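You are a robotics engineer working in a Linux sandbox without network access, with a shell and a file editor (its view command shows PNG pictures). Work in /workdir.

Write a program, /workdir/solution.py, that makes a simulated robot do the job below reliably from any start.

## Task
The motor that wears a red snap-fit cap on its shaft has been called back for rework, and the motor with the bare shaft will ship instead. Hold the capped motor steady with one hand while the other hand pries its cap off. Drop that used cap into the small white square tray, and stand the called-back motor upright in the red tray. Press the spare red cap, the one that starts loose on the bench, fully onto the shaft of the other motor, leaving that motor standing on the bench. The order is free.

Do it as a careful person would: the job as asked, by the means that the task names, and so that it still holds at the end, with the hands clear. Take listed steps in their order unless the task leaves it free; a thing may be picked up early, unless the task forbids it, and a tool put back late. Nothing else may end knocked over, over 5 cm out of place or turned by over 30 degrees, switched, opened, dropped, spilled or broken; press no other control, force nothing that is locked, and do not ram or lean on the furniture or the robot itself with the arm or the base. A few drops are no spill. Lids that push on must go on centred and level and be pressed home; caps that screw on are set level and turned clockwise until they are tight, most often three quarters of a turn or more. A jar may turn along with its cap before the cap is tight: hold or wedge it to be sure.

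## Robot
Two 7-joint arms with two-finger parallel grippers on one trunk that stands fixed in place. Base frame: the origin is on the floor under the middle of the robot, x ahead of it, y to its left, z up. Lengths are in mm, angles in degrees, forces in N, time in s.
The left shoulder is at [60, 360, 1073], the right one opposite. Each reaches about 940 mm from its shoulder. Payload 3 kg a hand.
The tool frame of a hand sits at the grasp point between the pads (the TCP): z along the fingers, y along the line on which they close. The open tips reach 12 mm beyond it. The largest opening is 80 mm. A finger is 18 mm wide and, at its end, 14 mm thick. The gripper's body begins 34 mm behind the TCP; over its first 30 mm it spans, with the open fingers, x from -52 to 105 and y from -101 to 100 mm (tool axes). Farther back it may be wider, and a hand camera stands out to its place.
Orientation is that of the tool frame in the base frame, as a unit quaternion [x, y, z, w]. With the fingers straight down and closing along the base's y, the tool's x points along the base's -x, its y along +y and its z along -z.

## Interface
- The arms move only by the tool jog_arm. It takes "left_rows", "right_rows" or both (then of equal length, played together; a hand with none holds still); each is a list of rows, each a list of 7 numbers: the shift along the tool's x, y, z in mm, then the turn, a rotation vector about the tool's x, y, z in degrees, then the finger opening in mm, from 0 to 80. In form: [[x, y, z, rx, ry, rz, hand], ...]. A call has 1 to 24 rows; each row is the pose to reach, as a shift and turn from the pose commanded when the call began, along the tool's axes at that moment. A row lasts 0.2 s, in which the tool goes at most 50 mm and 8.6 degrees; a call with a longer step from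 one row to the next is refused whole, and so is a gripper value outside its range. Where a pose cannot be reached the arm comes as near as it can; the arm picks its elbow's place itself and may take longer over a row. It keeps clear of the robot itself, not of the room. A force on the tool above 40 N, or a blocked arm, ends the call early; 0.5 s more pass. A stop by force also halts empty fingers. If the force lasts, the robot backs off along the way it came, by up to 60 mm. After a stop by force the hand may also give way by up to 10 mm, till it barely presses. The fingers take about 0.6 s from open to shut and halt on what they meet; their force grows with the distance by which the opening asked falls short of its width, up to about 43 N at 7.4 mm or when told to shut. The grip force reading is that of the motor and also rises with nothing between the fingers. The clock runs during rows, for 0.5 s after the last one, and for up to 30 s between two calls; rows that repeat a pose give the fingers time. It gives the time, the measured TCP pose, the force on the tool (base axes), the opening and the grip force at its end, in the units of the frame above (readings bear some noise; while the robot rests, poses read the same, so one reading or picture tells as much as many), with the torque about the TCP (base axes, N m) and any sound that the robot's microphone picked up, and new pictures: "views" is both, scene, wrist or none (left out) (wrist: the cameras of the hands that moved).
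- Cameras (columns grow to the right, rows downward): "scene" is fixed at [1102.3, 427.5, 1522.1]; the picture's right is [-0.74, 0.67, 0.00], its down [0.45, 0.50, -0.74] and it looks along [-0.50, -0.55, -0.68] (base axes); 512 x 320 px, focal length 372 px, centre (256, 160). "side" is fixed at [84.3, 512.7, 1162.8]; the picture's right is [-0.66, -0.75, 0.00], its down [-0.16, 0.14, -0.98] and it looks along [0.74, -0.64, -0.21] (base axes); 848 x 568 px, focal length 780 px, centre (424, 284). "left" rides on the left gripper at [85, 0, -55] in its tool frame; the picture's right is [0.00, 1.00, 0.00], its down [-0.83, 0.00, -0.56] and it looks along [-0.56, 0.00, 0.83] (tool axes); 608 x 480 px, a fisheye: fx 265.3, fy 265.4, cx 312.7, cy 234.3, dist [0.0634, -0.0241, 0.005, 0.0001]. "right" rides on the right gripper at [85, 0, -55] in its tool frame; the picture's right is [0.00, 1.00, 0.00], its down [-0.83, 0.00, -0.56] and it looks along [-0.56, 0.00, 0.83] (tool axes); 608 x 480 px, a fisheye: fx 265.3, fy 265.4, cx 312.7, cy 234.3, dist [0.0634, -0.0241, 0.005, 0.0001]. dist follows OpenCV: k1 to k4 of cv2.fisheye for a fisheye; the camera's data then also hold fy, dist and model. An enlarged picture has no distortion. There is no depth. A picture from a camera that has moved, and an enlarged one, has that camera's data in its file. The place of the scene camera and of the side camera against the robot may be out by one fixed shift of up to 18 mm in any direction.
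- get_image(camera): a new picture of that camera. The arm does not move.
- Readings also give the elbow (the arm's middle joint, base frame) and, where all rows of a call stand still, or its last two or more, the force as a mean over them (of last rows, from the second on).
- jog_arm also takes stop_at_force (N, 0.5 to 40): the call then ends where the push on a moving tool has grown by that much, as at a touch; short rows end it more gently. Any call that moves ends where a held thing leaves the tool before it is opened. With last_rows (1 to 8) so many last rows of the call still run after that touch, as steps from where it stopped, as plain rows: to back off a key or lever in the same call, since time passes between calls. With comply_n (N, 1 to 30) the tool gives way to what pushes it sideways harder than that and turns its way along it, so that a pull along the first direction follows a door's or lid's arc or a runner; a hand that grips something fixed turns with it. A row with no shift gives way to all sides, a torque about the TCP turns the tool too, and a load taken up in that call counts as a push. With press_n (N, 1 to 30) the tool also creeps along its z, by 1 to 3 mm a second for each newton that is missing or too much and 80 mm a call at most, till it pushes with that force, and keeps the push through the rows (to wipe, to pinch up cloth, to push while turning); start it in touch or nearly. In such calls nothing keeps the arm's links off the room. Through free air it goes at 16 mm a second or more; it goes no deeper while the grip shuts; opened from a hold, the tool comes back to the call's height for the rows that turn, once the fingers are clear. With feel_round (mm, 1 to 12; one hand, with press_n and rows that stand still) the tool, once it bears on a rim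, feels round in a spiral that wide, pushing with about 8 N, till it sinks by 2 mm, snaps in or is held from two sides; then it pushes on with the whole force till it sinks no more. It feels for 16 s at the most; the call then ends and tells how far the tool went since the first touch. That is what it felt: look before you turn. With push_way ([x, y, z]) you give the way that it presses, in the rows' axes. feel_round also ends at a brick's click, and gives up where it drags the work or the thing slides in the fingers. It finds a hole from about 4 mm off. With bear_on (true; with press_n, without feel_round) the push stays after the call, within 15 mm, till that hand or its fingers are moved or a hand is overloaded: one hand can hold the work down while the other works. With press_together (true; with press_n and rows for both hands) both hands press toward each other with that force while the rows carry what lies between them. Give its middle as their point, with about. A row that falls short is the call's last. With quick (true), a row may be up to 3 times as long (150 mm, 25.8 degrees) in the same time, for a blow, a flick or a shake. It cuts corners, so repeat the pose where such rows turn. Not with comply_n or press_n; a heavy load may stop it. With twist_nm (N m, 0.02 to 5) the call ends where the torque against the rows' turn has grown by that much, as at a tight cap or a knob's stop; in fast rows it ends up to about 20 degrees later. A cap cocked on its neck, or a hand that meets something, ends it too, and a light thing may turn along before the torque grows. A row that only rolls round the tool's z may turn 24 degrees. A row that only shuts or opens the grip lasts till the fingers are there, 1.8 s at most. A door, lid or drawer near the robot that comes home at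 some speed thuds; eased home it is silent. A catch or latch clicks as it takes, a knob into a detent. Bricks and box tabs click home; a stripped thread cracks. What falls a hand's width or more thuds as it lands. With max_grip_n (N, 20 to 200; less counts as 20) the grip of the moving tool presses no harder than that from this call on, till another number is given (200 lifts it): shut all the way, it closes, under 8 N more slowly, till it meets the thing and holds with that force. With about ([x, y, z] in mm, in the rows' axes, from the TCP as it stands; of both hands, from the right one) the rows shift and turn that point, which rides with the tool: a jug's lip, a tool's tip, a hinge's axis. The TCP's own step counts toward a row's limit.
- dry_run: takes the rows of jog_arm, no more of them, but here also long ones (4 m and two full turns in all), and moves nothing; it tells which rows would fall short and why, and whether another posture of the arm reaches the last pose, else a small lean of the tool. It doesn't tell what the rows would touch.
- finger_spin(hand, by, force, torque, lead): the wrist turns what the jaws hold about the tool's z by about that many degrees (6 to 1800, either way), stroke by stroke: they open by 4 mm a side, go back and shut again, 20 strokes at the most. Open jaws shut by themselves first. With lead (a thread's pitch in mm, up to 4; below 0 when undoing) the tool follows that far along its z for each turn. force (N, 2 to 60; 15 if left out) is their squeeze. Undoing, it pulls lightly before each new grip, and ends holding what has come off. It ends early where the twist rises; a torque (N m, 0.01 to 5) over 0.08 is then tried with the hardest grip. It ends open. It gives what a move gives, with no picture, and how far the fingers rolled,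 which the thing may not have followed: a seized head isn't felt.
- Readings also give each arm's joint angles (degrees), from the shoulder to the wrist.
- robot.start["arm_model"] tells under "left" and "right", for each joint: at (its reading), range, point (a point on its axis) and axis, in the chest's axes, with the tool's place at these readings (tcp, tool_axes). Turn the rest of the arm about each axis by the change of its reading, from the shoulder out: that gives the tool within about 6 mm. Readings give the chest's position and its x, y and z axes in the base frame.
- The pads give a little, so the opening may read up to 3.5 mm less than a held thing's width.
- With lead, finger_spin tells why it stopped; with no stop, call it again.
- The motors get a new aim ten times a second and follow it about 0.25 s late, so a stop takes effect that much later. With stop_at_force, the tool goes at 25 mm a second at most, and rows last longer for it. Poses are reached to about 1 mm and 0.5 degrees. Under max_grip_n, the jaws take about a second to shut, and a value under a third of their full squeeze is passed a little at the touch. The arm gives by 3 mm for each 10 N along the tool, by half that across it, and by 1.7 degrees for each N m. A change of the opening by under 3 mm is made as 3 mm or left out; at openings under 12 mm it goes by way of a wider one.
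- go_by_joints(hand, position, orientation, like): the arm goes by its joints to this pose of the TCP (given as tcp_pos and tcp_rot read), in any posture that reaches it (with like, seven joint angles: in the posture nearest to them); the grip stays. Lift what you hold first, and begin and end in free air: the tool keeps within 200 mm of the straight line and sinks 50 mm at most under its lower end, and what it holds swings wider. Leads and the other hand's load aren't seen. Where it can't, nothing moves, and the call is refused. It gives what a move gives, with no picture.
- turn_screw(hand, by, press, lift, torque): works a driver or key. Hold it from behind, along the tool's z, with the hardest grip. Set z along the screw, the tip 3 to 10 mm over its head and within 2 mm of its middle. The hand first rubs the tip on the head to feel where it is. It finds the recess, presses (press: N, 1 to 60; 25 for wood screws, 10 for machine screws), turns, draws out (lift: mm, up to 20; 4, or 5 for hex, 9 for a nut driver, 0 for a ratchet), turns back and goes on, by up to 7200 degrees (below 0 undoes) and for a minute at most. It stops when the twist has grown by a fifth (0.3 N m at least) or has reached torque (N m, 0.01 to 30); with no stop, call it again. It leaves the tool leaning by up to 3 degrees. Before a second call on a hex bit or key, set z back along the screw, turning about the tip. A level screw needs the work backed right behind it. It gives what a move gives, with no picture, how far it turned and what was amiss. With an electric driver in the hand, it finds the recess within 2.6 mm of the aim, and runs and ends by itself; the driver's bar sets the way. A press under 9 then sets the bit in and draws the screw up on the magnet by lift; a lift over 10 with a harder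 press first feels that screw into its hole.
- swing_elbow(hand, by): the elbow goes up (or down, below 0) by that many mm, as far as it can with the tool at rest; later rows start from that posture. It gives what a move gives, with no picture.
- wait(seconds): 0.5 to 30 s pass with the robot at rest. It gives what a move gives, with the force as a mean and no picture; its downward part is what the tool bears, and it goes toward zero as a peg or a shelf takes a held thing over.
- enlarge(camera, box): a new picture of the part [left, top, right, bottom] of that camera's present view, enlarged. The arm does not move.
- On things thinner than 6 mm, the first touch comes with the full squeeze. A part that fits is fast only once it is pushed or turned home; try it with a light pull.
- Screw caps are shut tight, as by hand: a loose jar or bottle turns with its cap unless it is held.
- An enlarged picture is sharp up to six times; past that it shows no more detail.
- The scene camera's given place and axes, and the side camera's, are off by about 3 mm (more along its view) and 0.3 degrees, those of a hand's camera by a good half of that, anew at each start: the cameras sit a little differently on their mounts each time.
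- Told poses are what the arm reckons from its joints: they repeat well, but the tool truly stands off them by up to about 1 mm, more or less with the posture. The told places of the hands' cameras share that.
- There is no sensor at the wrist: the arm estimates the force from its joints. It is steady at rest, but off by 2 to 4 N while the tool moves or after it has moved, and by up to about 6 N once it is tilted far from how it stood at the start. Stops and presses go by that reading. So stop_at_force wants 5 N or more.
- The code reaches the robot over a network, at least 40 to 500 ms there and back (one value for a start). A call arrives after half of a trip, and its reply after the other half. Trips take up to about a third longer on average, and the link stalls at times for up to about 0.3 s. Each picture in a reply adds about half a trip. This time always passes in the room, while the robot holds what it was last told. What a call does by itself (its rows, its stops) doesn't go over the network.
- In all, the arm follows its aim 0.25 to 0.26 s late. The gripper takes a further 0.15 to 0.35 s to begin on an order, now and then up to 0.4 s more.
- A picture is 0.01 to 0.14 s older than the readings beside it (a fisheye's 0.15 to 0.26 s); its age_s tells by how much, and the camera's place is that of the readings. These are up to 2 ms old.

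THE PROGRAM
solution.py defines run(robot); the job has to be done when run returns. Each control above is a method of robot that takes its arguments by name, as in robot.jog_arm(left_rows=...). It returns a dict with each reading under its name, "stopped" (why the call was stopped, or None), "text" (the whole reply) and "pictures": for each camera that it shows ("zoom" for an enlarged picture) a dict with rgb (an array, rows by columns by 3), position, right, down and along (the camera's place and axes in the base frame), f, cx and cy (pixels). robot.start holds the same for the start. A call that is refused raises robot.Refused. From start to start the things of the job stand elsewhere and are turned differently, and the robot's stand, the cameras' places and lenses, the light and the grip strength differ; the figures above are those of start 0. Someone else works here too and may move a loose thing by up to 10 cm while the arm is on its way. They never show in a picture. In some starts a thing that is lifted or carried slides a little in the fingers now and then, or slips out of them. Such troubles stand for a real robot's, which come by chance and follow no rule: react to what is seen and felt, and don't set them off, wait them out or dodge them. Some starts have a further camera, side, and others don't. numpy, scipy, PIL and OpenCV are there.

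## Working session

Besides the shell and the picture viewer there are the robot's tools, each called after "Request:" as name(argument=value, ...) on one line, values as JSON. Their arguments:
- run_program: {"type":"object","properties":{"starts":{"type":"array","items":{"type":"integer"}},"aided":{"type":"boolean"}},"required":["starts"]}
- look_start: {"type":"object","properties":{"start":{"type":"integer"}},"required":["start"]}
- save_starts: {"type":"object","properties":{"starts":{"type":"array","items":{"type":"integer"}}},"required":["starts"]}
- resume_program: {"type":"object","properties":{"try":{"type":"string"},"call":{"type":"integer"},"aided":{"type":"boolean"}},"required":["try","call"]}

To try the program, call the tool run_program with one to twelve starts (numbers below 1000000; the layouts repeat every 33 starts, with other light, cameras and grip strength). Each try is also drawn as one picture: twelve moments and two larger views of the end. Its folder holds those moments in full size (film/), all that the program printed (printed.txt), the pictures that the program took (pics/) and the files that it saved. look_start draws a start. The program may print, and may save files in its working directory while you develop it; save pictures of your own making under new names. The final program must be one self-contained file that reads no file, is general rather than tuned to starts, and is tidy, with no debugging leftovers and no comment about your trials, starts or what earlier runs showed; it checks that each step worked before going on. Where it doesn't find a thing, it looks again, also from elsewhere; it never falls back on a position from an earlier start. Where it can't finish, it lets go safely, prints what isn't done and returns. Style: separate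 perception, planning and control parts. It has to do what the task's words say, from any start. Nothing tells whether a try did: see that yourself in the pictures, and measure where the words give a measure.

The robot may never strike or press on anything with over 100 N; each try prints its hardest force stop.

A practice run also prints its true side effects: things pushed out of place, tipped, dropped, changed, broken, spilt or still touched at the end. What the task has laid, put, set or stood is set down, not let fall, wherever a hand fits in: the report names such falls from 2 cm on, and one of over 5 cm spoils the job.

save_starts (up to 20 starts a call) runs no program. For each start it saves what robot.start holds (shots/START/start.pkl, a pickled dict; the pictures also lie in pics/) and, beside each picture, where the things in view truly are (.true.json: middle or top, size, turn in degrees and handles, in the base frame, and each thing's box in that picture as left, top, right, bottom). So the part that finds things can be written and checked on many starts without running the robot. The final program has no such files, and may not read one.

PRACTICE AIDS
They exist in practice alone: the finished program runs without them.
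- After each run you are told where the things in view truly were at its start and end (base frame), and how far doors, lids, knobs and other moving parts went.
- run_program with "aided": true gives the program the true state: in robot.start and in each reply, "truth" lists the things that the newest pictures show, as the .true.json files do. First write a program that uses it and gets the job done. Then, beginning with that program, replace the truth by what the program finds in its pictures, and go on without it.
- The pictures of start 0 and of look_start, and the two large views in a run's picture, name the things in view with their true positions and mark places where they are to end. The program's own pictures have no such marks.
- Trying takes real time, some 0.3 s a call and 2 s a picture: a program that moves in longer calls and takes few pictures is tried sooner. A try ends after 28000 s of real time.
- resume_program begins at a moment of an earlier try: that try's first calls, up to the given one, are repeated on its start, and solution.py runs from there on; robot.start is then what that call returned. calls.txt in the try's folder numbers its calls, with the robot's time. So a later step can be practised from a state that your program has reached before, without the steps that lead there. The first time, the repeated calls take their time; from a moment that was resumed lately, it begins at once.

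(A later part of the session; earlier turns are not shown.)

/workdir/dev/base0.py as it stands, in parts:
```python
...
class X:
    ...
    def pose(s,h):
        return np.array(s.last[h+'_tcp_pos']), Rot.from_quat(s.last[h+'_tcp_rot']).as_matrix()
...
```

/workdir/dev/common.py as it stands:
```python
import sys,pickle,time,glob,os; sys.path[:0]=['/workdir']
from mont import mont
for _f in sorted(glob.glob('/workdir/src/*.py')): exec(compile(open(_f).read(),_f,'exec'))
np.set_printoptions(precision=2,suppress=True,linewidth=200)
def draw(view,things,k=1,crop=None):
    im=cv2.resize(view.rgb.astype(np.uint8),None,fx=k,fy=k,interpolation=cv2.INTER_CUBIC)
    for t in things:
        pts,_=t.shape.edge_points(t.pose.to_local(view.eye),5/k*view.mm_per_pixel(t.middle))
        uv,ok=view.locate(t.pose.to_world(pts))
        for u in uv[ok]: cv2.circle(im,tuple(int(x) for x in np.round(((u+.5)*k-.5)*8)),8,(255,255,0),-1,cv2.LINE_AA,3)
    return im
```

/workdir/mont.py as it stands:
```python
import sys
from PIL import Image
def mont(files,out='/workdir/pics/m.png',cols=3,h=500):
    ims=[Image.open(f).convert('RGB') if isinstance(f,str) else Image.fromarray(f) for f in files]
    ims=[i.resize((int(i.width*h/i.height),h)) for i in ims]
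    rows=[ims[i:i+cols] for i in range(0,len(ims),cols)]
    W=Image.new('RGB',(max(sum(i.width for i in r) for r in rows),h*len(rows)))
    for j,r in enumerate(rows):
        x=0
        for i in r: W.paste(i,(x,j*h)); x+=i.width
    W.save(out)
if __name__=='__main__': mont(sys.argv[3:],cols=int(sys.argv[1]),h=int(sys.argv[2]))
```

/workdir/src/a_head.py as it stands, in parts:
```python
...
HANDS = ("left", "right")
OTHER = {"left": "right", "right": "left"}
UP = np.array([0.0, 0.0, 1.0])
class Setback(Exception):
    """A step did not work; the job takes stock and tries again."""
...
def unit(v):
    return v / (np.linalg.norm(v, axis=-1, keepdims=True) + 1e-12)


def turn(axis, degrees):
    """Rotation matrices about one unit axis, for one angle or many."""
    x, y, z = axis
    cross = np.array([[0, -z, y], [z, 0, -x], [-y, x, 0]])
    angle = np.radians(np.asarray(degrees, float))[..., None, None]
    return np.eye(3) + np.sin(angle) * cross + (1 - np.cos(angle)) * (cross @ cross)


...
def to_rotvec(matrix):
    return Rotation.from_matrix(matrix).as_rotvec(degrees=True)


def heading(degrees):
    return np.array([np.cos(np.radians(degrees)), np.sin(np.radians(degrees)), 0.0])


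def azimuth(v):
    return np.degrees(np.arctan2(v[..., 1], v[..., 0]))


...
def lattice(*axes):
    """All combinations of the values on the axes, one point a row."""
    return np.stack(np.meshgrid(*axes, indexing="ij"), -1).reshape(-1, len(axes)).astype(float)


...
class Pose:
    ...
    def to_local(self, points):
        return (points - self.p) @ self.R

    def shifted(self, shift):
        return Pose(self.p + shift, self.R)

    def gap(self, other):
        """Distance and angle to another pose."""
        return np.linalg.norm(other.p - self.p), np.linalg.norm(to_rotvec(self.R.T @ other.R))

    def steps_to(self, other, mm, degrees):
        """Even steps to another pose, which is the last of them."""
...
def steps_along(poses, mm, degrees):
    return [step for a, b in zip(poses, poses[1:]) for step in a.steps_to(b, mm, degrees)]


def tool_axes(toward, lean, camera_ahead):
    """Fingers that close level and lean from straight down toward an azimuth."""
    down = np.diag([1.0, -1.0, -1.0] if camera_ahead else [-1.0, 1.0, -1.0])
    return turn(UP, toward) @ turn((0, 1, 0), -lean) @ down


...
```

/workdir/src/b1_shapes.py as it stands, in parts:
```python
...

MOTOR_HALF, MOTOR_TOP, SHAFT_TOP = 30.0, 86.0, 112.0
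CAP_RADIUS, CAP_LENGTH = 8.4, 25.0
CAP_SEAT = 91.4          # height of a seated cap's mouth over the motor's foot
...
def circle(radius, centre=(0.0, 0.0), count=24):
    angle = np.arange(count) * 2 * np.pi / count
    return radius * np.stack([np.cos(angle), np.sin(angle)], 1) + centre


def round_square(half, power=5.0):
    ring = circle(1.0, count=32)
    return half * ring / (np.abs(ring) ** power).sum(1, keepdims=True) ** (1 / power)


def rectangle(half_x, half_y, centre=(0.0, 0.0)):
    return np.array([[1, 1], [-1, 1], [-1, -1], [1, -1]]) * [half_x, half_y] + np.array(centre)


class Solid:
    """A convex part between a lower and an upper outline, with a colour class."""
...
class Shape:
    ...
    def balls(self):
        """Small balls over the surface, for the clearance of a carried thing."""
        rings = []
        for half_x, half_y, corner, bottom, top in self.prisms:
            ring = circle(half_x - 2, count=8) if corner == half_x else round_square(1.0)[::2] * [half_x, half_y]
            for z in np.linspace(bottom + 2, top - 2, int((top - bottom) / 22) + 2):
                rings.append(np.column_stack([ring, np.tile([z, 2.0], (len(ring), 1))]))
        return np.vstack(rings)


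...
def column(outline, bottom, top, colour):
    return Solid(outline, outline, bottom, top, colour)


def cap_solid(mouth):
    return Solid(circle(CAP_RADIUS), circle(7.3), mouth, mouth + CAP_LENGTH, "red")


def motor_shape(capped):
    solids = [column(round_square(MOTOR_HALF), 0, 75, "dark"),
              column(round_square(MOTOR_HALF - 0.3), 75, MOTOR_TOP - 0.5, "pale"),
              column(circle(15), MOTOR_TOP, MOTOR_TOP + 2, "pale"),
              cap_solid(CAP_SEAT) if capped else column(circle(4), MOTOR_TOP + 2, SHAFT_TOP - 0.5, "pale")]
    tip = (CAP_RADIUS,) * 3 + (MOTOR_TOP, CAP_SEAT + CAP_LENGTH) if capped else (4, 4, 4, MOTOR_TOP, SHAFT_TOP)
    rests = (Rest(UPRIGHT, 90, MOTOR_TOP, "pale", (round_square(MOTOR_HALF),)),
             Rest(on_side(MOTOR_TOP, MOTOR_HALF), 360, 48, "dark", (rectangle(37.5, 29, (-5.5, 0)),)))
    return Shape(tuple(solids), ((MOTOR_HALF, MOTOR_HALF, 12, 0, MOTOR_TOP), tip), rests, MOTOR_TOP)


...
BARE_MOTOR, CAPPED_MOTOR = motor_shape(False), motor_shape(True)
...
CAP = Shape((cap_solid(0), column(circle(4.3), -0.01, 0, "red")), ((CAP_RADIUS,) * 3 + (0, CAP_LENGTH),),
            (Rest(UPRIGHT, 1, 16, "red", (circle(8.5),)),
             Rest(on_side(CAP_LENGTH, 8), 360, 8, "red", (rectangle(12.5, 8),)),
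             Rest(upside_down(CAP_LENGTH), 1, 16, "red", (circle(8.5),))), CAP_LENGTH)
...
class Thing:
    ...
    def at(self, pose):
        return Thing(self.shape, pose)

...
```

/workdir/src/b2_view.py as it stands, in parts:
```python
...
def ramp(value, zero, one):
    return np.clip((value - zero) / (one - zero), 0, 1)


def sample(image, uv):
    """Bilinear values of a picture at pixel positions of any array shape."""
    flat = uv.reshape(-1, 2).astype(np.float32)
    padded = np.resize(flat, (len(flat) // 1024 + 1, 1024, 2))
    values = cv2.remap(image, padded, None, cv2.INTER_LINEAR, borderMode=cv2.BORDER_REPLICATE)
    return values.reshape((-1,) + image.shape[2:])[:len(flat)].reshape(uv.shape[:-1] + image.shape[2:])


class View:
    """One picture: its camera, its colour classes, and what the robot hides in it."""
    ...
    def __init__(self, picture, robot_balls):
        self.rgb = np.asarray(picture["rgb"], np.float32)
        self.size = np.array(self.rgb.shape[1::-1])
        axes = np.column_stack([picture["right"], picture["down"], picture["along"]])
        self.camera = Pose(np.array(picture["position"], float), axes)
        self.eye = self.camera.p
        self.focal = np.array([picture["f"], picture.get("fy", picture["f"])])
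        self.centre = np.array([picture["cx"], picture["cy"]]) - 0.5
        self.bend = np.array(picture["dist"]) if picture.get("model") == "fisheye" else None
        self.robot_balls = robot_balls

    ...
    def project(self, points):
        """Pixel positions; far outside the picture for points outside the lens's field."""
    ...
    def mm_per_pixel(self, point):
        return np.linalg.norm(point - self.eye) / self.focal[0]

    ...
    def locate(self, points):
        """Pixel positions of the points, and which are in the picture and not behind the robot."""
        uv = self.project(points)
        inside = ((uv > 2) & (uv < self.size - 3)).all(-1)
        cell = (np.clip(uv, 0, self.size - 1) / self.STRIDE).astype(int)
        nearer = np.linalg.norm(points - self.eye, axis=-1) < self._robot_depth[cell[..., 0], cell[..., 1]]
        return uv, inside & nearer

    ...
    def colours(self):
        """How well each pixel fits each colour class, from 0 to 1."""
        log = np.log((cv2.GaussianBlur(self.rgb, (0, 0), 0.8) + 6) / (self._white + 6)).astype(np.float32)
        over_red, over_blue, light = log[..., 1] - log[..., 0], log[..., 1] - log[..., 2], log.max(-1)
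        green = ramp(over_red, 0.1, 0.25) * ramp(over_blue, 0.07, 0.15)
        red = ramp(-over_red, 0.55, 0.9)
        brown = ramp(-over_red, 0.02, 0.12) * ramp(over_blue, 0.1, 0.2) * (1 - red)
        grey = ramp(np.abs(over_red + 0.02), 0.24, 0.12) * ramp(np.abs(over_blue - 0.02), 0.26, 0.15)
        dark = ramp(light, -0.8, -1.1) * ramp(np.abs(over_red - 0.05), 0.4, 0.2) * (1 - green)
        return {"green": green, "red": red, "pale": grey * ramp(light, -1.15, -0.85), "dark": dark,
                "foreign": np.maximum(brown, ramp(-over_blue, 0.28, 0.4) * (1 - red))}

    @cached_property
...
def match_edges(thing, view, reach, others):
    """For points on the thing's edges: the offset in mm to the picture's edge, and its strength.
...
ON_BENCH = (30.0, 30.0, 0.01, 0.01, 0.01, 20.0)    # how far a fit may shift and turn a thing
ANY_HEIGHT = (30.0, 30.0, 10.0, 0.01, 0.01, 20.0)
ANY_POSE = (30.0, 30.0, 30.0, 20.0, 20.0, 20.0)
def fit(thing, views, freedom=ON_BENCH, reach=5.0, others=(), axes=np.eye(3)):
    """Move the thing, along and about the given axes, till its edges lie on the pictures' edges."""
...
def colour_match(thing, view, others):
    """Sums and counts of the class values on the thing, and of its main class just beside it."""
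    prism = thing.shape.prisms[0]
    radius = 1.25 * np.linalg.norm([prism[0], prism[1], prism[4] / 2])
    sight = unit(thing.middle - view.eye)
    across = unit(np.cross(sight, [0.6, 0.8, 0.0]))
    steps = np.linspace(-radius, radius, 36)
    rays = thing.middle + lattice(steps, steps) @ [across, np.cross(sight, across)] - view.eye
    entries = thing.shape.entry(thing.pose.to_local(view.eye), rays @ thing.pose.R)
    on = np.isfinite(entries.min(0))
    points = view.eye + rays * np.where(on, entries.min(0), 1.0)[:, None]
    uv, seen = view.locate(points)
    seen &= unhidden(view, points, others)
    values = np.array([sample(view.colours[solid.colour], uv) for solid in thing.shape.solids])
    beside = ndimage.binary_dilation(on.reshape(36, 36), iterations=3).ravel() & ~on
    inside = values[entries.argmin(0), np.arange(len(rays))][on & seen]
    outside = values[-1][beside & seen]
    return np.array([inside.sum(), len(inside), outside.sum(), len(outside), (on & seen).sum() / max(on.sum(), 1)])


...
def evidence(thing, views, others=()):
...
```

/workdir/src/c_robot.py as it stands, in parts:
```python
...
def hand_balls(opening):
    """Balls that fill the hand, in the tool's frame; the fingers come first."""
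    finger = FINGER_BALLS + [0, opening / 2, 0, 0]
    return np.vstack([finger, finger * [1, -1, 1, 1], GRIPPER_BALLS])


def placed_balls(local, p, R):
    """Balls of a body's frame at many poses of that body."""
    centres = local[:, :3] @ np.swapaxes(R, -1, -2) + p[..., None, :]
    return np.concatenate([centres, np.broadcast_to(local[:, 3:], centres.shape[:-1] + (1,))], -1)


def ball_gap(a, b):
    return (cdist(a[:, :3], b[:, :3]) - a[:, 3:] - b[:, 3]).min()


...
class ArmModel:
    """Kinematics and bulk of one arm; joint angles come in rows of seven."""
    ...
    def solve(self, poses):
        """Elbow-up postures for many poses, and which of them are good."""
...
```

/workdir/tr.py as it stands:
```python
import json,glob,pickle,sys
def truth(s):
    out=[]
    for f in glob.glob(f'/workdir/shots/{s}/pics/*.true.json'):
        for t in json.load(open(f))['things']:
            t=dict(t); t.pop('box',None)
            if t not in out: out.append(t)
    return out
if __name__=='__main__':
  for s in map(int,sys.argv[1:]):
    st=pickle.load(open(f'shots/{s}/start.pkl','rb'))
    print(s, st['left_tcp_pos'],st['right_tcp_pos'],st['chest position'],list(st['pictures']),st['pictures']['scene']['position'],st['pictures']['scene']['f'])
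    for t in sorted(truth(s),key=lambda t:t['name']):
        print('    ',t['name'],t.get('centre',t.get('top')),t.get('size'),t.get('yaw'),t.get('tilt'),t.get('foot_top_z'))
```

View /workdir/pics/m.png

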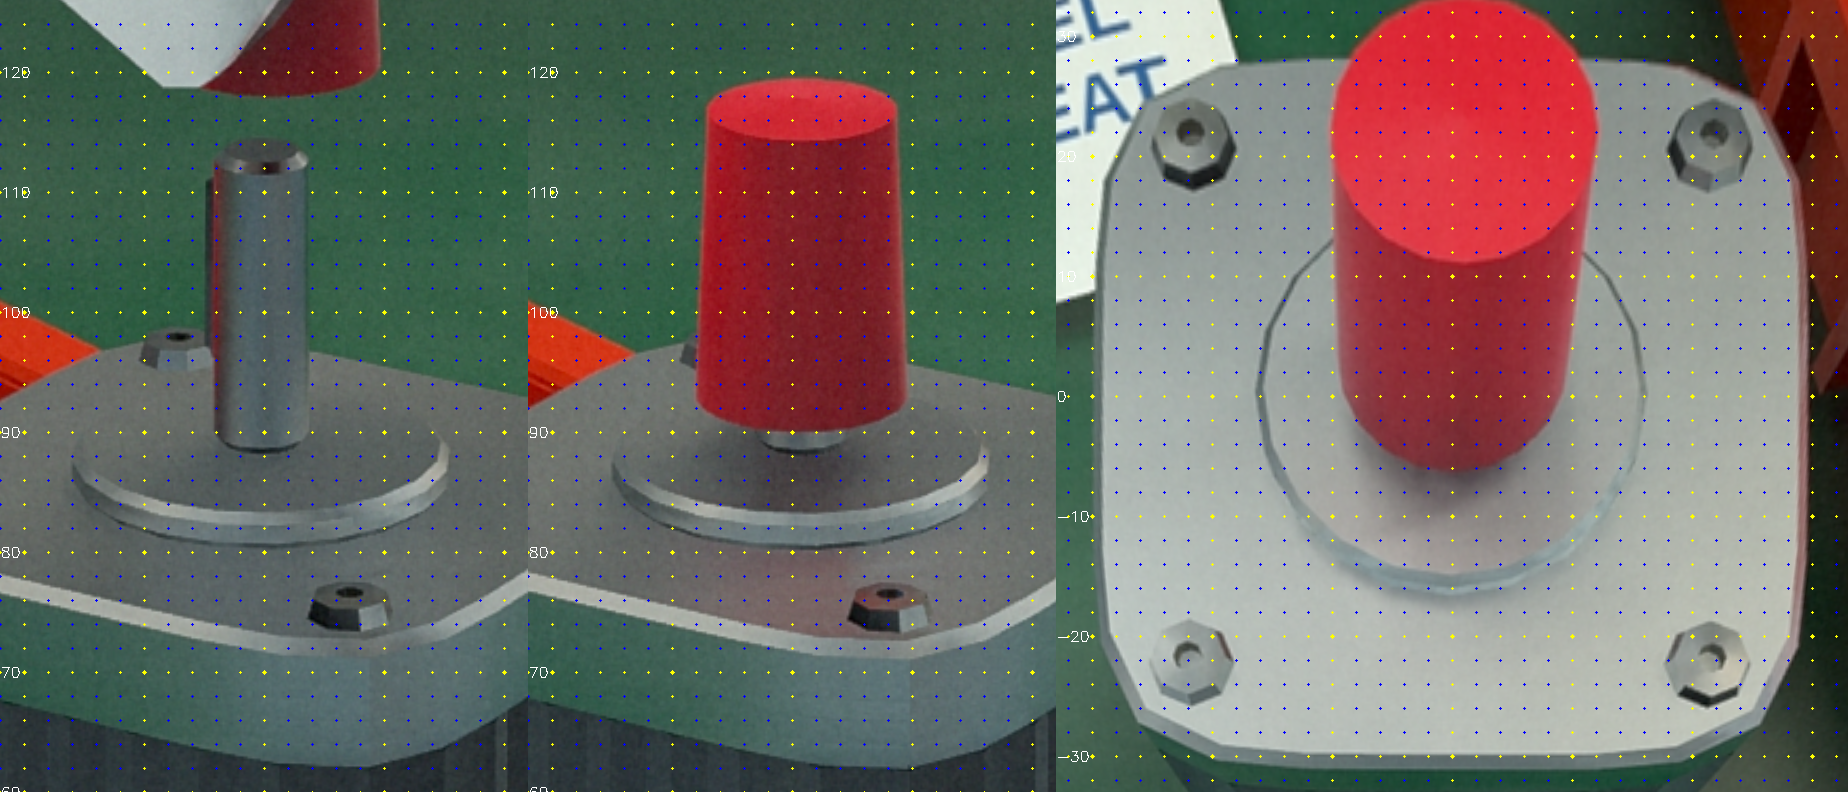

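```bash
cd /workdir; python3 - <<'E'
import re
f='src/b1_shapes.py'; s=open(f).read()
s=s.replace("30.0, 86.0, 112.0","30.0, 84.0, 111.6").replace("8.4, 25.0","8.7, 24.2")
s=s.replace('''def round_square(half, power=5.0):
    ring = circle(1.0, count=32)
    return half * ring / (np.abs(ring) ** power).sum(1, keepdims=True) ** (1 / power)''','''def round_square(half):
    ring = circle(1.0)
    return half * np.sign(ring) * np.abs(ring) ** 0.4''')
s=s.replace("circle(7.3)","circle(7.9)").replace("round_square(1.0)[::2]","round_square(1.0)")
a=s.index("    solids = [column(round_square(MOTOR_HALF), 0, 75"); b=s.index("    tip = (CAP_RADIUS,)")
s=s[:a]+'''    body = round_square(MOTOR_HALF)
    solids = [column(round_square(MOTOR_HALF - 0.3), 0, 74, "dark"),
              column(body, 74, MOTOR_TOP - 1, "any"),
              Solid(body, round_square(MOTOR_HALF - 1), MOTOR_TOP - 1, MOTOR_TOP, "pale"),
              Solid(circle(15.9), circle(15.2), MOTOR_TOP, MOTOR_TOP + 2.6, "pale"),
              cap_solid(CAP_SEAT) if capped else column(circle(3.9), MOTOR_TOP + 3, SHAFT_TOP - 0.6, "any")]
    solids += [column(circle(3.4, at, 8), MOTOR_TOP, MOTOR_TOP + 0.5, "any") for at in rectangle(21.5, 21.5)]
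'''+s[b:]
s=s.replace("rectangle(37.5, 29, (-5.5, 0))","rectangle(37, 29, (-5, 0))")
open(f,'w').write(s)
f='src/b2_view.py'; s=open(f).read()
s=s.replace('''"dark": dark,
''','''"dark": dark,
                "any": np.full_like(red, 0.7),
''').replace("outside = values[-1][beside & seen]","outside = sample(view.colours[thing.shape.rests[0].colour], uv)[beside & seen]")
open(f,'w').write(s)
E
cat > dev/t3.py <<'E'
exec(open('/workdir/dev/common.py').read())
a=pickle.load(open('/workdir/runs/004_start0/pics.pkl','rb')); b=pickle.load(open('/workdir/runs/007_start0/pics.pkl','rb'))
a=[e for e in a if 'zoom' in e['cam']]; b=[e for e in b if 'zoom' in e['cam']]
M1=Thing(BARE_MOTOR,Pose(np.array([657,43,799.]),turn(UP,20))); M2=Thing(CAPPED_MOTOR,Pose(np.array([854,176,799.]),turn(UP,-110))); C=Thing(CAP,Pose(np.array([886,-122,799.]),np.eye(3)))
out=[]
for e,t in((a[2],M1),(a[3],M2),(b[6],M2),(a[4],C),(b[0],C)):
    v=View(e['pic'],np.zeros((0,4))); f=fit(t,[v],(30,30,30,.01,.01,20)); print(f.pose.p-t.pose.p,(f.pose.p-t.pose.p)@e[e['cam'][:-5]][1],evidence(f,[v]).score)
    out.append(draw(v,[f]))
e=b[2]; v=View(e['pic'],placed_balls(hand_balls(15.2),*e['right'])); c=C.at(Pose(np.array([657,43,799+119.]),np.eye(3)))
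c=fit(c,[v],ANY_POSE); m=fit(M1,[v],ANY_HEIGHT,others=[c]); print(c.pose.p,c.axis,m.pose.p,evidence(c,[v]),evidence(m,[v],[c])); out.insert(3,draw(v,[c,m]))
mont(out[:4],cols=4,h=560)
E
python3 dev/t3.py
```

```text
[1.87 2.84 0.82] [-0.78  3.31 -0.81] 0.7504227894665235
[0.62 3.39 0.87] [-0.33  3.45 -0.82] 0.7354145452644368
[-1.54 -2.31  0.02] [-0.31  2.7  -0.56] 0.7367217405278912
[-3.69 -0.98 -0.92] [ 3.93 -0.   -0.09] 0.9840937371421409
[ 2.22 -0.38  3.31] [ 3.56  0.99 -1.54] 0.8967880718532347
[658.58  43.86 919.03] [-0. -0.  1.] [658.07  44.03 797.33] Evidence(edges=np.float64(0.9849827389781524), colour=np.float64(0.9519319992847003), seen=np.float64(0.9820627802690582)) Evidence(edges=np.float64(0.8798315507864636), colour=np.float64(0.895088710919964), seen=np.float64(0.576271186440678))
```

View /workdir/pics/m.png

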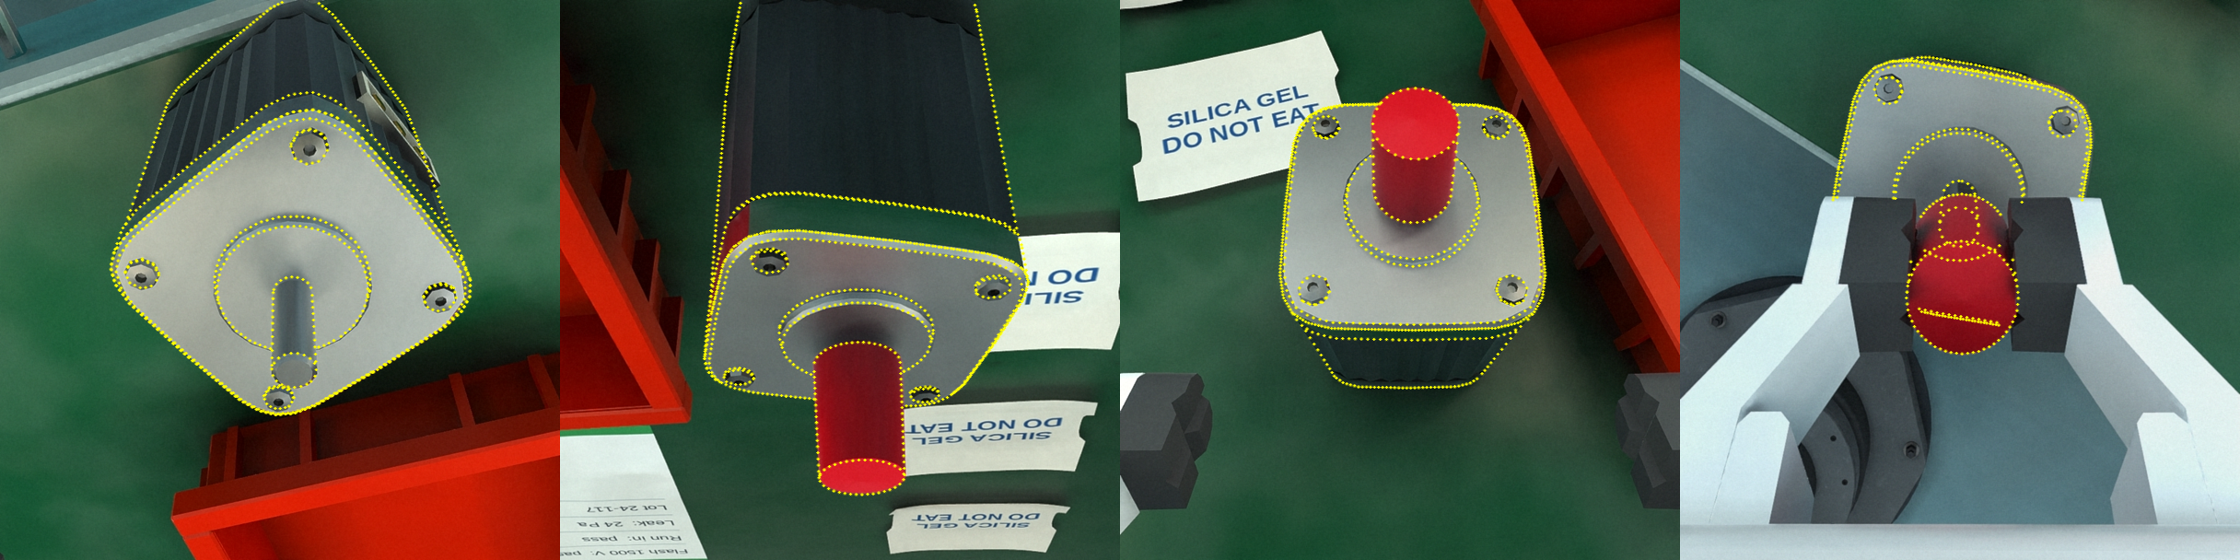

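```bash
cd /workdir; cat >> src/b2_view.py <<'E'
def finger_shape(opening):
    """The two fingertips in the tool's frame."""
    solids = []
    for side in (-1, 1):
        def section(half_x, inner, outer):
            return rectangle(half_x, (outer - inner) / 2, (0, side * (opening + inner + outer) / 2))
        solids += [column(section(8.8, 0, 10), -6, 11, "dark"), column(section(8.8, 10, 14.5), -6, 11, "pale"),
                   Solid(section(10.5, 17, 25.5), section(9, 7.3, 15.8), -23, -6, "pale")]
    return Shape(tuple(solids), ((9, 9, 0, -6, 11),), (), 0.0)


def mount_error(picture, tool, opening):
    """How far a hand camera truly sits from its told place, judged by the fingers; in tool axes."""
    view = View(picture, np.zeros((0, 4)))
    tries = []
    for shift in lattice([-2.5, 0, 2.5], [-2.5, 0, 2.5], [0]) @ view.camera.R.T:
        fingers = fit(Thing(finger_shape(opening), tool.shifted(shift)), [view], (5, 5, 5, 0.01, 0.01, 0.01), 2.5)
        offset, strength, _, _ = match_edges(fingers, view, 1.0, ())
        tries.append((np.mean(strength * ramp(np.abs(offset), 0.7, 0.2)), -tool.to_local(fingers.pose.p)))
    return max(tries, key=lambda found: found[0])[1]


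E
cat > dev/t5.py <<'E'
exec(open('/workdir/dev/common.py').read())
E=[];out=[]
for s in list(range(36)):
    st=pickle.load(open(f'/workdir/shots/{s}/start.pkl','rb'))
    for h in HANDS:
        T=Pose(np.array(st[h+'_tcp_pos']),Rotation.from_quat(st[h+'_tcp_rot']).as_matrix()); p=st['pictures'][h]; t=time.time()
        e=mount_error(p,T,st[h+'_gripper_width']); E.append(e)
        if s<2: print(s,h,e,time.time()-t); out.append(draw(View(p,np.zeros((0,4))),[Thing(finger_shape(80),T.shifted(-T.R@e))],3)[850:1250,300:1600])
print(np.mean(E,0),np.std(E,0),np.abs(E).max(0)); mont(out[:2],cols=1,h=400)
E
python3 dev/t5.py
```

```text
0 left [-0.1  -2.9  -0.27] 0.2923152446746826
0 right [-1.68 -0.26 -1.77] 0.2803170680999756
1 left [-2.43  0.51 -0.1 ] 0.2740182876586914
1 right [ 1.72 -0.8  -1.62] 0.27864861488342285
[ 0.   -0.39 -1.17] [1.31 1.04 1.5 ] [3.19 2.9  4.23]
```

View /workdir/pics/m.png

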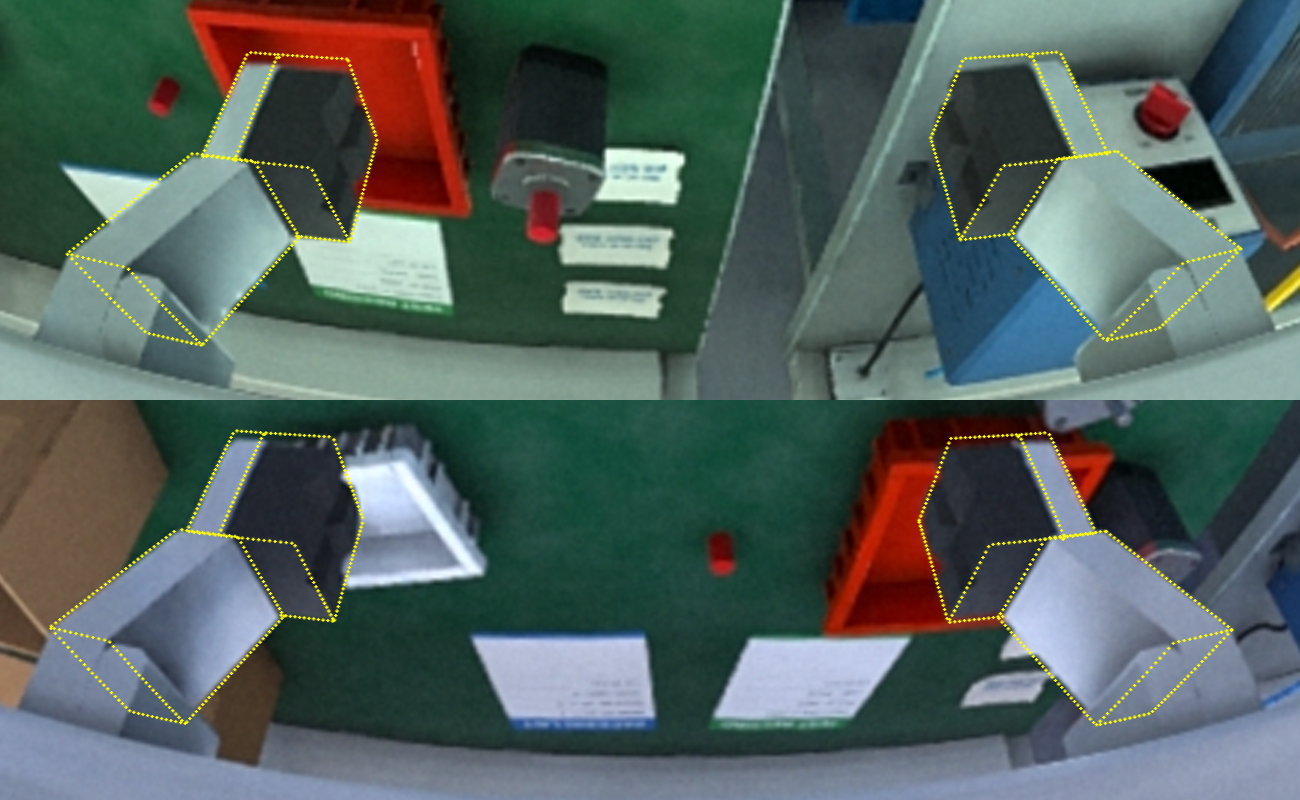

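```bash
cd /workdir; python3 - <<'E'
f='src/b2_view.py'; s=open(f).read()
s=s.replace('''np.array([picture["cx"], picture["cy"]]) - 0.5''','''np.array([picture["cx"], picture["cy"]])''')
s=s.replace("-6, 11","-5, 10").replace("-23, -6","-22, -5")
open(f,'w').write(s)
E
python3 dev/t5.py
cat > src/b3_scene.py <<'E'
class Grid:
    """Square cells over a part of the room, seen from above."""

    def __init__(self, low, high, cell):
        self.low, self.cell = np.array(low, float), cell
        self.xy = np.stack(np.meshgrid(*(np.arange(a, b, cell) for a, b in zip(low, high)), indexing="ij"), -1)

    def at_height(self, z):
        return np.dstack([self.xy, np.full(self.xy.shape[:2], z)])

    def read(self, values, points):
        index = np.moveaxis((points[..., :2] - self.low) / self.cell, -1, 0)
        return ndimage.map_coordinates(values, index.reshape(2, -1), order=1).reshape(points.shape[:-1])

    def colour(self, views, z, name):
        """A colour class on a level plane: its value and whether it is seen, for each view."""
        located = [view.locate(self.at_height(z)) for view in views]
        seen = np.array([seen for _, seen in located])
        return seen * np.array([sample(view.colours[name], uv) for view, (uv, _) in zip(views, located)]), seen


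ROOM = ((0.0, -1300.0), (1250.0, 1300.0))


def rough_bench_height(views, below):
    """The level at which the pictures agree best on where the green mat is."""
    grid = Grid(*ROOM, 12.0)

    def discord(z):
        green, seen = grid.colour(views, z, "green")
        count = np.maximum(seen.sum(0), 1)
        mean = green.sum(0) / count
        return np.sum(seen * (green - mean) ** 2) / max(np.sum(mean * (count - 1)), 1e-6) + (mean.sum() < 500)

    return min(np.arange(below - 450, below - 120, 5.0), key=discord)


class Bench:
    """The bench's height and extent, its bare mat, and the cartons and devices that stand about."""

    CELL, LAYERS = 10.0, 25

    def __init__(self, views, z):
        self.views, self.z = views, z
        self.grid = Grid(*ROOM, self.CELL)
        green, seen = self.grid.colour(views, z, "green")
        share = green.sum(0) / np.maximum(seen.sum(0), 1)
        labels, count = ndimage.label(ndimage.binary_opening((share > 0.55) & (green.sum(0) > 1.2)))
        if not count:
            raise Setback("the bench is not in sight")
        sizes = np.bincount(labels.ravel())[1:]
        mat = np.isin(labels, 1 + np.flatnonzero(sizes > 0.3 * sizes.max()))
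        hull = cv2.convexHull(np.argwhere(mat)[:, ::-1].astype(np.int32))
        top = cv2.fillConvexPoly(np.zeros(mat.shape, np.uint8), hull, 1) > 0
        self.to_edge = self.CELL * (ndimage.distance_transform_edt(top) - ndimage.distance_transform_edt(~top))
        self.bare = top & (share > 0.3)

    def inset(self, points):
        """How far inside the bench's edge the points are."""
        return self.grid.read(self.to_edge, points)

    @cached_property
    def _to_foreign(self):
        masks = [cv2.dilate(cv2.medianBlur(view.colours["foreign"], 5), np.ones((7, 7))) for view in self.views]
        near = self.to_edge > -400
        filled = np.zeros(near.shape + (self.LAYERS + 12,), bool)
        for layer in range(2, self.LAYERS):
            points = self.grid.at_height(self.z + layer * self.CELL)[near]
            located = [view.locate(points) for view in self.views]
            votes = sum(seen * (sample(mask, uv) > 0.5) for mask, (uv, seen) in zip(masks, located))
            filled[near, layer] = (votes >= 2) & (votes >= 0.79 * sum(seen for _, seen in located))
        filled[0, 0, 0] = True
        return (ndimage.distance_transform_edt(~filled) * self.CELL).astype(np.float32)

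    def to_foreign(self, points):
        """Distance to the nearest carton or device."""
        index = (points - np.r_[self.grid.low, self.z]).reshape(-1, 3).T / self.CELL
        return ndimage.map_coordinates(self._to_foreign, index, order=1, mode="nearest").reshape(points.shape[:-1])


def plan_view(views, grid, z, colour):
    """The views laid over each other on a level plane: edge direction (two channels) and a colour class."""
    total, weights = 0.0, 1e-3
    points = grid.at_height(z)
    for view in views:
        uv, seen = view.locate(points)
        tones = np.sqrt(sample(view.rgb, uv) + 10) * 16
        dx, dy = (cv2.Sobel(tones, cv2.CV_32F, *order, scale=1 / 8) for order in ((0, 1), (1, 0)))
        power = np.sum(dx * dx + dy * dy, -1) + 150
        layers = [np.sum(dx * dx - dy * dy, -1) / power, np.sum(2 * dx * dy, -1) / power,
                  sample(view.colours[colour], uv)]
        weight = ndimage.binary_erosion(seen) * unit(view.eye - points)[..., 2] ** 3
        total, weights = total + weight * np.array(layers), weights + weight
    return (total / weights).astype(np.float32)


def stencil(rest, yaw, cell):
    """Kernels that answer to a thing's outlines and colour in a plan view."""
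    half = int((np.linalg.norm(rest.outlines[0], axis=1).max() + 12) / cell) + 1
    kernels = np.zeros((3, 2 * half + 1, 2 * half + 1), np.float32)
    outlines = [outline @ turn(UP, yaw)[:2, :2].T / cell + half for outline in rest.outlines]
    starts = np.vstack(outlines)
    runs = np.vstack([np.roll(outline, -1, 0) for outline in outlines]) - starts
    stops = np.r_[0, np.cumsum(np.linalg.norm(runs, axis=1))]
    marks = np.arange(0.1, stops[-1], 0.3)
    index = np.searchsorted(stops, marks) - 1
    points = starts[index] + unit(runs[index]) * (marks - stops[index])[:, None]
    angle = 2 * np.radians(azimuth(runs[index]))
    for kernel, value in zip(kernels, (-np.cos(angle), -np.sin(angle))):
        np.add.at(kernel, tuple(np.rint(points).astype(int).T), value / len(marks))
    corners = np.rint(16 * outlines[0][:, ::-1]).astype(np.int32)
    inside = cv2.fillConvexPoly(np.zeros(kernels.shape[1:], np.uint8), corners, 1, shift=4) > 0
    beside = ndimage.binary_dilation(inside, iterations=int(10 / cell)) & ~inside
    kernels[2] = inside / inside.sum() - 0.6 * beside / beside.sum()
    return kernels


def proposals(rest, views, region, z, allowed, count):
    """The likeliest poses of a thing that lies in this way on a surface at height z."""
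    radius = np.linalg.norm(rest.outlines[0], axis=1).max()
    grid = Grid(*region, float(np.clip(radius / 15, 2.0, 4.0)))
    layers = plan_view(views, grid, z + rest.level, rest.colour)
    yaws = np.arange(0, rest.symmetry, np.degrees(1.8 * grid.cell / radius))
    best, best_yaw = np.full(layers.shape[1:], -1.0), np.zeros(layers.shape[1:])
    for yaw in yaws:
        answer = sum(cv2.filter2D(layer, -1, kernel, borderType=cv2.BORDER_CONSTANT)
                     for layer, kernel in zip(layers, stencil(rest, yaw, grid.cell)))
        best_yaw[answer > best] = yaw
        best = np.maximum(best, answer)
    peaks = np.argwhere((best == ndimage.maximum_filter(best, int(radius / grid.cell) | 1)) & (best > 0.4))
    peaks = sorted(map(tuple, peaks), key=lambda peak: -best[peak])
    spots = [Pose(np.r_[grid.xy[peak], z], turn(UP, best_yaw[peak])) for peak in peaks]
    return [spot @ rest.pose for spot in spots if allowed(spot.p)][:count]


def seated_cap(motor):
    return Thing(CAP, motor.pose.shifted(CAP_SEAT * motor.axis))


def with_true_tip(motor, views, others):
    """The motor, capped or bare as the pictures show it."""
    capped = evidence(seated_cap(motor), views, others).colour > 0.42
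    return Thing(CAPPED_MOTOR if capped else BARE_MOTOR, motor.pose)


def is_motor(shape):
    return shape in (BARE_MOTOR, CAPPED_MOTOR)


GOOD_MATCH = 0.25


def find(shape, views, region, z, allowed, wanted=1, others=(), freedom=ON_BENCH):
    """Up to so many things of this shape in a region, best first."""
    found = []
    for rest in shape.rests:
        for pose in proposals(rest, views, region, z, allowed, wanted + 2):
            thing = Thing(shape, pose)
            if is_motor(shape):
                thing = with_true_tip(thing, views, others)
            thing = fit(thing, views, freedom, others=others)
            if all(other.distance(thing.middle) > 3 for other in others):
                found.append((evidence(thing, views, others).score * (1.0 if thing.upright else 0.9), thing))
    chosen = []
    for score, thing in sorted(found, key=lambda match: -match[0]):
        if score > GOOD_MATCH and all(other.distance(thing.middle) > 0.6 * shape.prisms[0][0] for other in chosen):
            chosen.append(thing)
    return chosen[:wanted]


E
cat > src/d1_motion.py <<'E'
# =============================================================================
# Planning
# =============================================================================

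@dataclass(frozen=True, eq=False)
class Scene:
    bench: Bench
    things: dict
    headroom: float = 0.0    # kept over the whole bench while it is not known what stands on it

    def with_thing(self, name, thing):
        return replace(self, things={**self.things, name: thing})

    def without(self, *names):
        return replace(self, things={name: thing for name, thing in self.things.items() if name not in names})

    def clearance(self, balls, close_to=()):
        """For each set of balls, the room left beyond what has to be kept; less is kept from the work in hand."""
        points, radii = balls[..., :3], balls[..., 3]
        room = points[..., 2] - self.bench.z - self.headroom - 1.5
        room = np.minimum(room, np.hypot(points[..., 0], points[..., 1]) - 110)
        if not self.headroom:
            room = np.minimum(room, self.bench.to_foreign(points) - 12)
        room = room - radii
        for name, thing in self.things.items():
            near = np.sum((points - thing.middle) ** 2, -1) < (radii + 1.3 * thing.shape.prisms[0][0] + 70) ** 2
            kept = 2.0 if name in close_to else 5.0
            room[near] = np.minimum(room[near], thing.distance(points[near]) - radii[near] - kept)
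        return room.min(-1)


def joint_path(model, scene, start, goal, opening, other_arm):
    """Postures between which the arm can swing freely from start to goal."""
    def room(postures):
        arm = model.balls(postures, opening)
        return np.minimum(scene.clearance(arm) - 15, [ball_gap(one, other_arm) - 25 for one in arm])

    lack = np.minimum(room(np.array([start, goal])) - 3, 0)

    def free(a, b):
        postures = np.linspace(a, b, int(np.abs(b - a).max() / 3) + 2)
        from_ends = np.abs(postures[:, None] - [start, goal]).max(-1)
        return (room(postures) > (lack * ramp(from_ends, 25, 6)).min(1)).all()

    if free(start, goal):
        return [goal]
    random = np.random.default_rng(0)
    trees = [[[start]], [[goal]]]
    for count in range(500):
        tree, facing = trees[count % 2], trees[1 - count % 2]
        branch = tree[random.integers(len(tree))]
        wander = random.normal(0, min(2 + count / 4, 25), 7) - [0, random.uniform(8, 35), 0, 0, 0, 0, 0]
        posture = np.clip(branch[-1] + wander, model.low + model.MARGIN, model.high - model.MARGIN)
        if posture[1] < -50 or not free(branch[-1], posture):
            continue
        tree.append(branch + [posture])
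        for other in sorted(facing, key=len)[:2] + facing[2:][-2:]:
            if free(posture, other[-1]):
                path = tree[-1] + other[::-1]
                return (path[::-1] if count % 2 else path)[1:]
    raise Setback("there is no free way for the arm")


def lookouts(models, bench):
    """Hands and postures that see the bench from above, each adding most to those before it."""
    cells = bench.grid.at_height(bench.z)[bench.to_edge > 0][::7]
    cells = cells[np.any([np.linalg.norm(cells - m.shoulder, axis=1) < m.reach + 40 for m in models.values()], 0)]
    options = []
    for hand, model in models.items():
        ground = np.r_[model.shoulder[:2], bench.z + 290]
        poses = [Pose(ground + out * heading(toward), tool_axes(toward, 25, True))
                 for toward in range(-60, 61, 10) for out in (520, 620, 720)]
        for pose, q, good in zip(poses, *model.solve(poses)):
            sight = pose.to_local(cells) - [85, 0, -55]
            if good and bench.inset(pose.p) > -120:
                hidden = np.degrees(np.arctan2(-sight[:, 0], sight[:, 2])) > 50
                options.append((hand, q, np.exp(-(np.linalg.norm(sight, axis=1) / 520) ** 4) * np.where(hidden, 0.4, 1)))
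    unseen = np.ones(len(cells))
    while options:
        hand, q, cover = options.pop(int(np.argmax([cover @ unseen for _, _, cover in options])))
        unseen *= 1 - 0.8 * cover
        options = [option for option in options if option[0] != hand or np.abs(option[1] - q).max() > 12]
        yield hand, q


E
cat > src/e_control.py <<'E'
# =============================================================================
# Control
# =============================================================================

OPEN = 80.0


class Arm:
    """One arm with its gripper and its camera."""

    def __init__(self, robot, hand, readings):
        self.robot, self.hand, self.readings = robot, hand, readings
        self.model = ArmModel(robot.start, hand)
        self.aim = self.pose
        self.opening = min(self.width, OPEN)
        self.mount_error = np.zeros(3)
        self.heard = ""

    def _read(self, name):
        return np.array(self.readings[f"{self.hand}_{name}"], float)

    @property
    def pose(self):
        return Pose(self._read("tcp_pos"), Rotation.from_quat(self._read("tcp_rot")).as_matrix())

    @property
    def joints(self):
        return self._read("joint angles")

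    @property
    def width(self):
        return float(self._read("gripper_width"))

    @property
    def force(self):
        return self._read("wrist_force")

    @property
    def balls(self):
        hand = placed_balls(hand_balls(self.width), self.pose.p, self.pose.R)
        return np.vstack([hand, self.model.balls(self.joints, self.width)[0, len(hand):]])

    def _take(self, reply):
        self.readings.update(reply)
        self.heard += str(reply.get("heard", ""))
        return reply["stopped"]

    def _jog(self, poses, **options):
        """One call through the poses; tells why it stopped early, if it did."""
        rows = [[*self.aim.to_local(pose.p), *to_rotvec(self.aim.R.T @ pose.R), self.opening] for pose in poses]
        stopped = self._take(self.robot.jog_arm(**{f"{self.hand}_rows": np.round(rows, 3).tolist()}, **options))
        self.aim = self.pose if stopped else poses[-1]
        return stopped

    def move(self, *poses, speed=20.0):
        """Go through free air along straight lines, so many mm a row."""
        steps = steps_along([self.aim, *poses], speed, min(speed / 3, 8.0))
        for first in range(0, len(steps), 24):
            stopped = self._jog(steps[first:first + 24])
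            distance, angle = self.aim.gap(self.pose)
            if stopped or distance > 4 or angle > 3:
                self.aim = self.pose
                raise Setback(stopped or f"the {self.hand} hand fell short by {distance:.0f} mm")

    def feel_to(self, pose, force=8.0):
        """Go slowly toward a pose and stop at a touch; tells whether there was one."""
        steps = self.aim.steps_to(pose, 4.0, 3.0)
        return any(self._jog(steps[first:first + 24], stop_at_force=force) for first in range(0, len(steps), 24))

    def nudge(self, shift):
        """Shift the aim a little, whatever the hand bears on."""
        return self._jog([self.aim.shifted(shift)] * 3)

    def set_opening(self, opening):
        if opening != self.opening:
            self.opening = opening
            self._jog([self.aim] * 3)

    def swing(self, postures):
        """Go by the joints from posture to posture, in pieces short enough to keep to the planned way."""
        for goal in postures:
            pieces = int(np.max(np.abs(goal - self.joints) / [50, 50, 50, 60, 70, 70, 130])) + 1
            for q in np.linspace(self.joints, goal, pieces + 1)[1:]:
                pose = self.model.pose(q)
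                stopped = self._take(self.robot.go_by_joints(
                    hand=self.hand, position=pose.p.tolist(), like=q.tolist(),
                    orientation=Rotation.from_matrix(pose.R).as_quat().tolist()))
                self.aim = self.pose if stopped else pose
                if stopped:
                    raise Setback(stopped)

    def rest(self):
        self._take(self.robot.wait(seconds=0.5))

    def picture(self):
        return self.robot.get_image(camera=self.hand)["pictures"][self.hand]

    def view(self, other, picture=None):
        """A picture of the hand's camera as a view, with the camera at its true place."""
        picture = picture or self.picture()
        position = picture["position"] + self.pose.R @ self.mount_error
        return View({**picture, "position": position}, np.vstack([self.balls, other.balls]))

    def close_view(self, other, wide, points, margin):
        """An enlarged view of the points and so many mm around them."""
        uv = wide.project(np.array(points))
        if (uv < 0).any() or (uv > wide.size).any():
            return wide
        half = max(np.ptp(uv, axis=0).max() / 2 + margin / min(wide.mm_per_pixel(p) for p in points), 50)
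        middle = (uv.min(0) + uv.max(0)) / 2
        box = np.clip([middle - half, middle + half], 0, wide.size).astype(int).ravel().tolist()
        return self.view(other, self.robot.enlarge(camera=self.hand, box=box)["pictures"]["zoom"])


E
cat > dev/e5.py <<'E'
import pickle,time
def run(robot):
    rd=dict(robot.start); arms={h:Arm(robot,h,rd) for h in HANDS}; P=robot.start['pictures']; t=time.time()
    for h,a in arms.items(): a.mount_error=mount_error(P[h],a.pose,a.width)
    allb=np.vstack([a.balls for a in arms.values()])
    views=[a.view(arms[OTHER[h]],P[h]) for h,a in arms.items()]; fixed=[View(P[c],allb) for c in P if c not in HANDS]
    z=rough_bench_height(views+fixed,min(a.pose.p[2] for a in arms.values())); bench=Bench(views+fixed,z); scene=Scene(bench,{},220)
    L=list(itertools.islice(lookouts({h:a.model for h,a in arms.items()},bench),5))
    def go(a,q): a.swing(joint_path(a.model,scene,a.joints,q,80,arms[OTHER[a.hand]].balls))
    for h in HANDS:
        o=arms[OTHER[h]]; go(o,np.array([-30,-30,0,135,0,75,-90.]))
        for hh,q in sorted(L,key=lambda l:l[1][0]):
            if hh==h: go(arms[h],q); arms[h].rest(); views.append(arms[h].view(o))
    print(z,time.time()-t)
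    pickle.dump([{k:(x.astype(np.uint8) if k=='rgb' else (x.p,x.R) if k=='camera' else x) for k,x in v.__dict__.items() if k in('rgb','size','camera','eye','focal','centre','bend','robot_balls')} for v in views],open('views.pkl','wb'))
E
cat > dev/t6.py <<'E'
exec(open('/workdir/dev/common.py').read())
from tr import truth
class Fake: pass
out=[]
for s in range(33):
    r=Fake(); r.start=pickle.load(open(f'/workdir/shots/{s}/start.pkl','rb')); rd=dict(r.start); arms={h:Arm(r,h,rd) for h in HANDS}; P=r.start['pictures']; t=time.time()
    allb=np.vstack([a.balls for a in arms.values()]); V=[View(P[c],allb) for c in P if c!='side']
    B=[t for t in truth(s) if t['name']=='finished motor'][0]['foot_top_z'][0]
    z=rough_bench_height(V,min(a.pose.p[2] for a in arms.values())); b=Bench(V,z)
    L=list(itertools.islice(lookouts({h:a.model for h,a in arms.items()},b),5))
    print(s,round(z-B),end='; ')
    im=np.dstack([b.bare*0,b.bare*150,(b.to_edge>0)*150]).astype(np.uint8).copy()
    for h,q in L: cv2.circle(im,tuple(int(v) for v in ((arms[h].model.pose(q).p[:2]-b.grid.low)/10)[::-1]),2,(255,255,255),-1)
    for t in truth(s):
        if t['name'] in('finished motor','white counting cup','red rework tray'): cv2.circle(im,tuple(int(v) for v in ((t.get('centre',t.get('top'))[:2]-b.grid.low)/10)[::-1]),2,(255,0,0),-1)
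    out.append(im)
mont(out,cols=6,h=125)
E
time python3 dev/t6.py
```

```text
0 left [-0.04 -2.81  0.31] 0.273099422454834
0 right [-1.71 -0.09 -1.31] 0.28087806701660156
1 left [-2.44  0.7   0.62] 0.28848695755004883
1 right [ 1.63 -0.64 -0.91] 0.2720072269439697
[ 0.06 -0.12 -0.79] [1.27 1.09 1.52] [3.17 3.   4.44]
0 15; 1 2; 2 8; 3 6; 4 -5; 5 7; 6 18; 7 5; 8 0; 9 9; 10 -2; 11 9; 12 8; 13 4; 14 9; 15 2; 16 1; 17 -2; 18 10; 19 14; 20 25; 21 8; 22 2; 23 6; 24 5; 25 2; 26 1; 27 3; 28 7; 29 5; 30 2; 31 8; 32 -1; 
real	0m18.440s
user	0m18.490s
sys	0m0.132s
```

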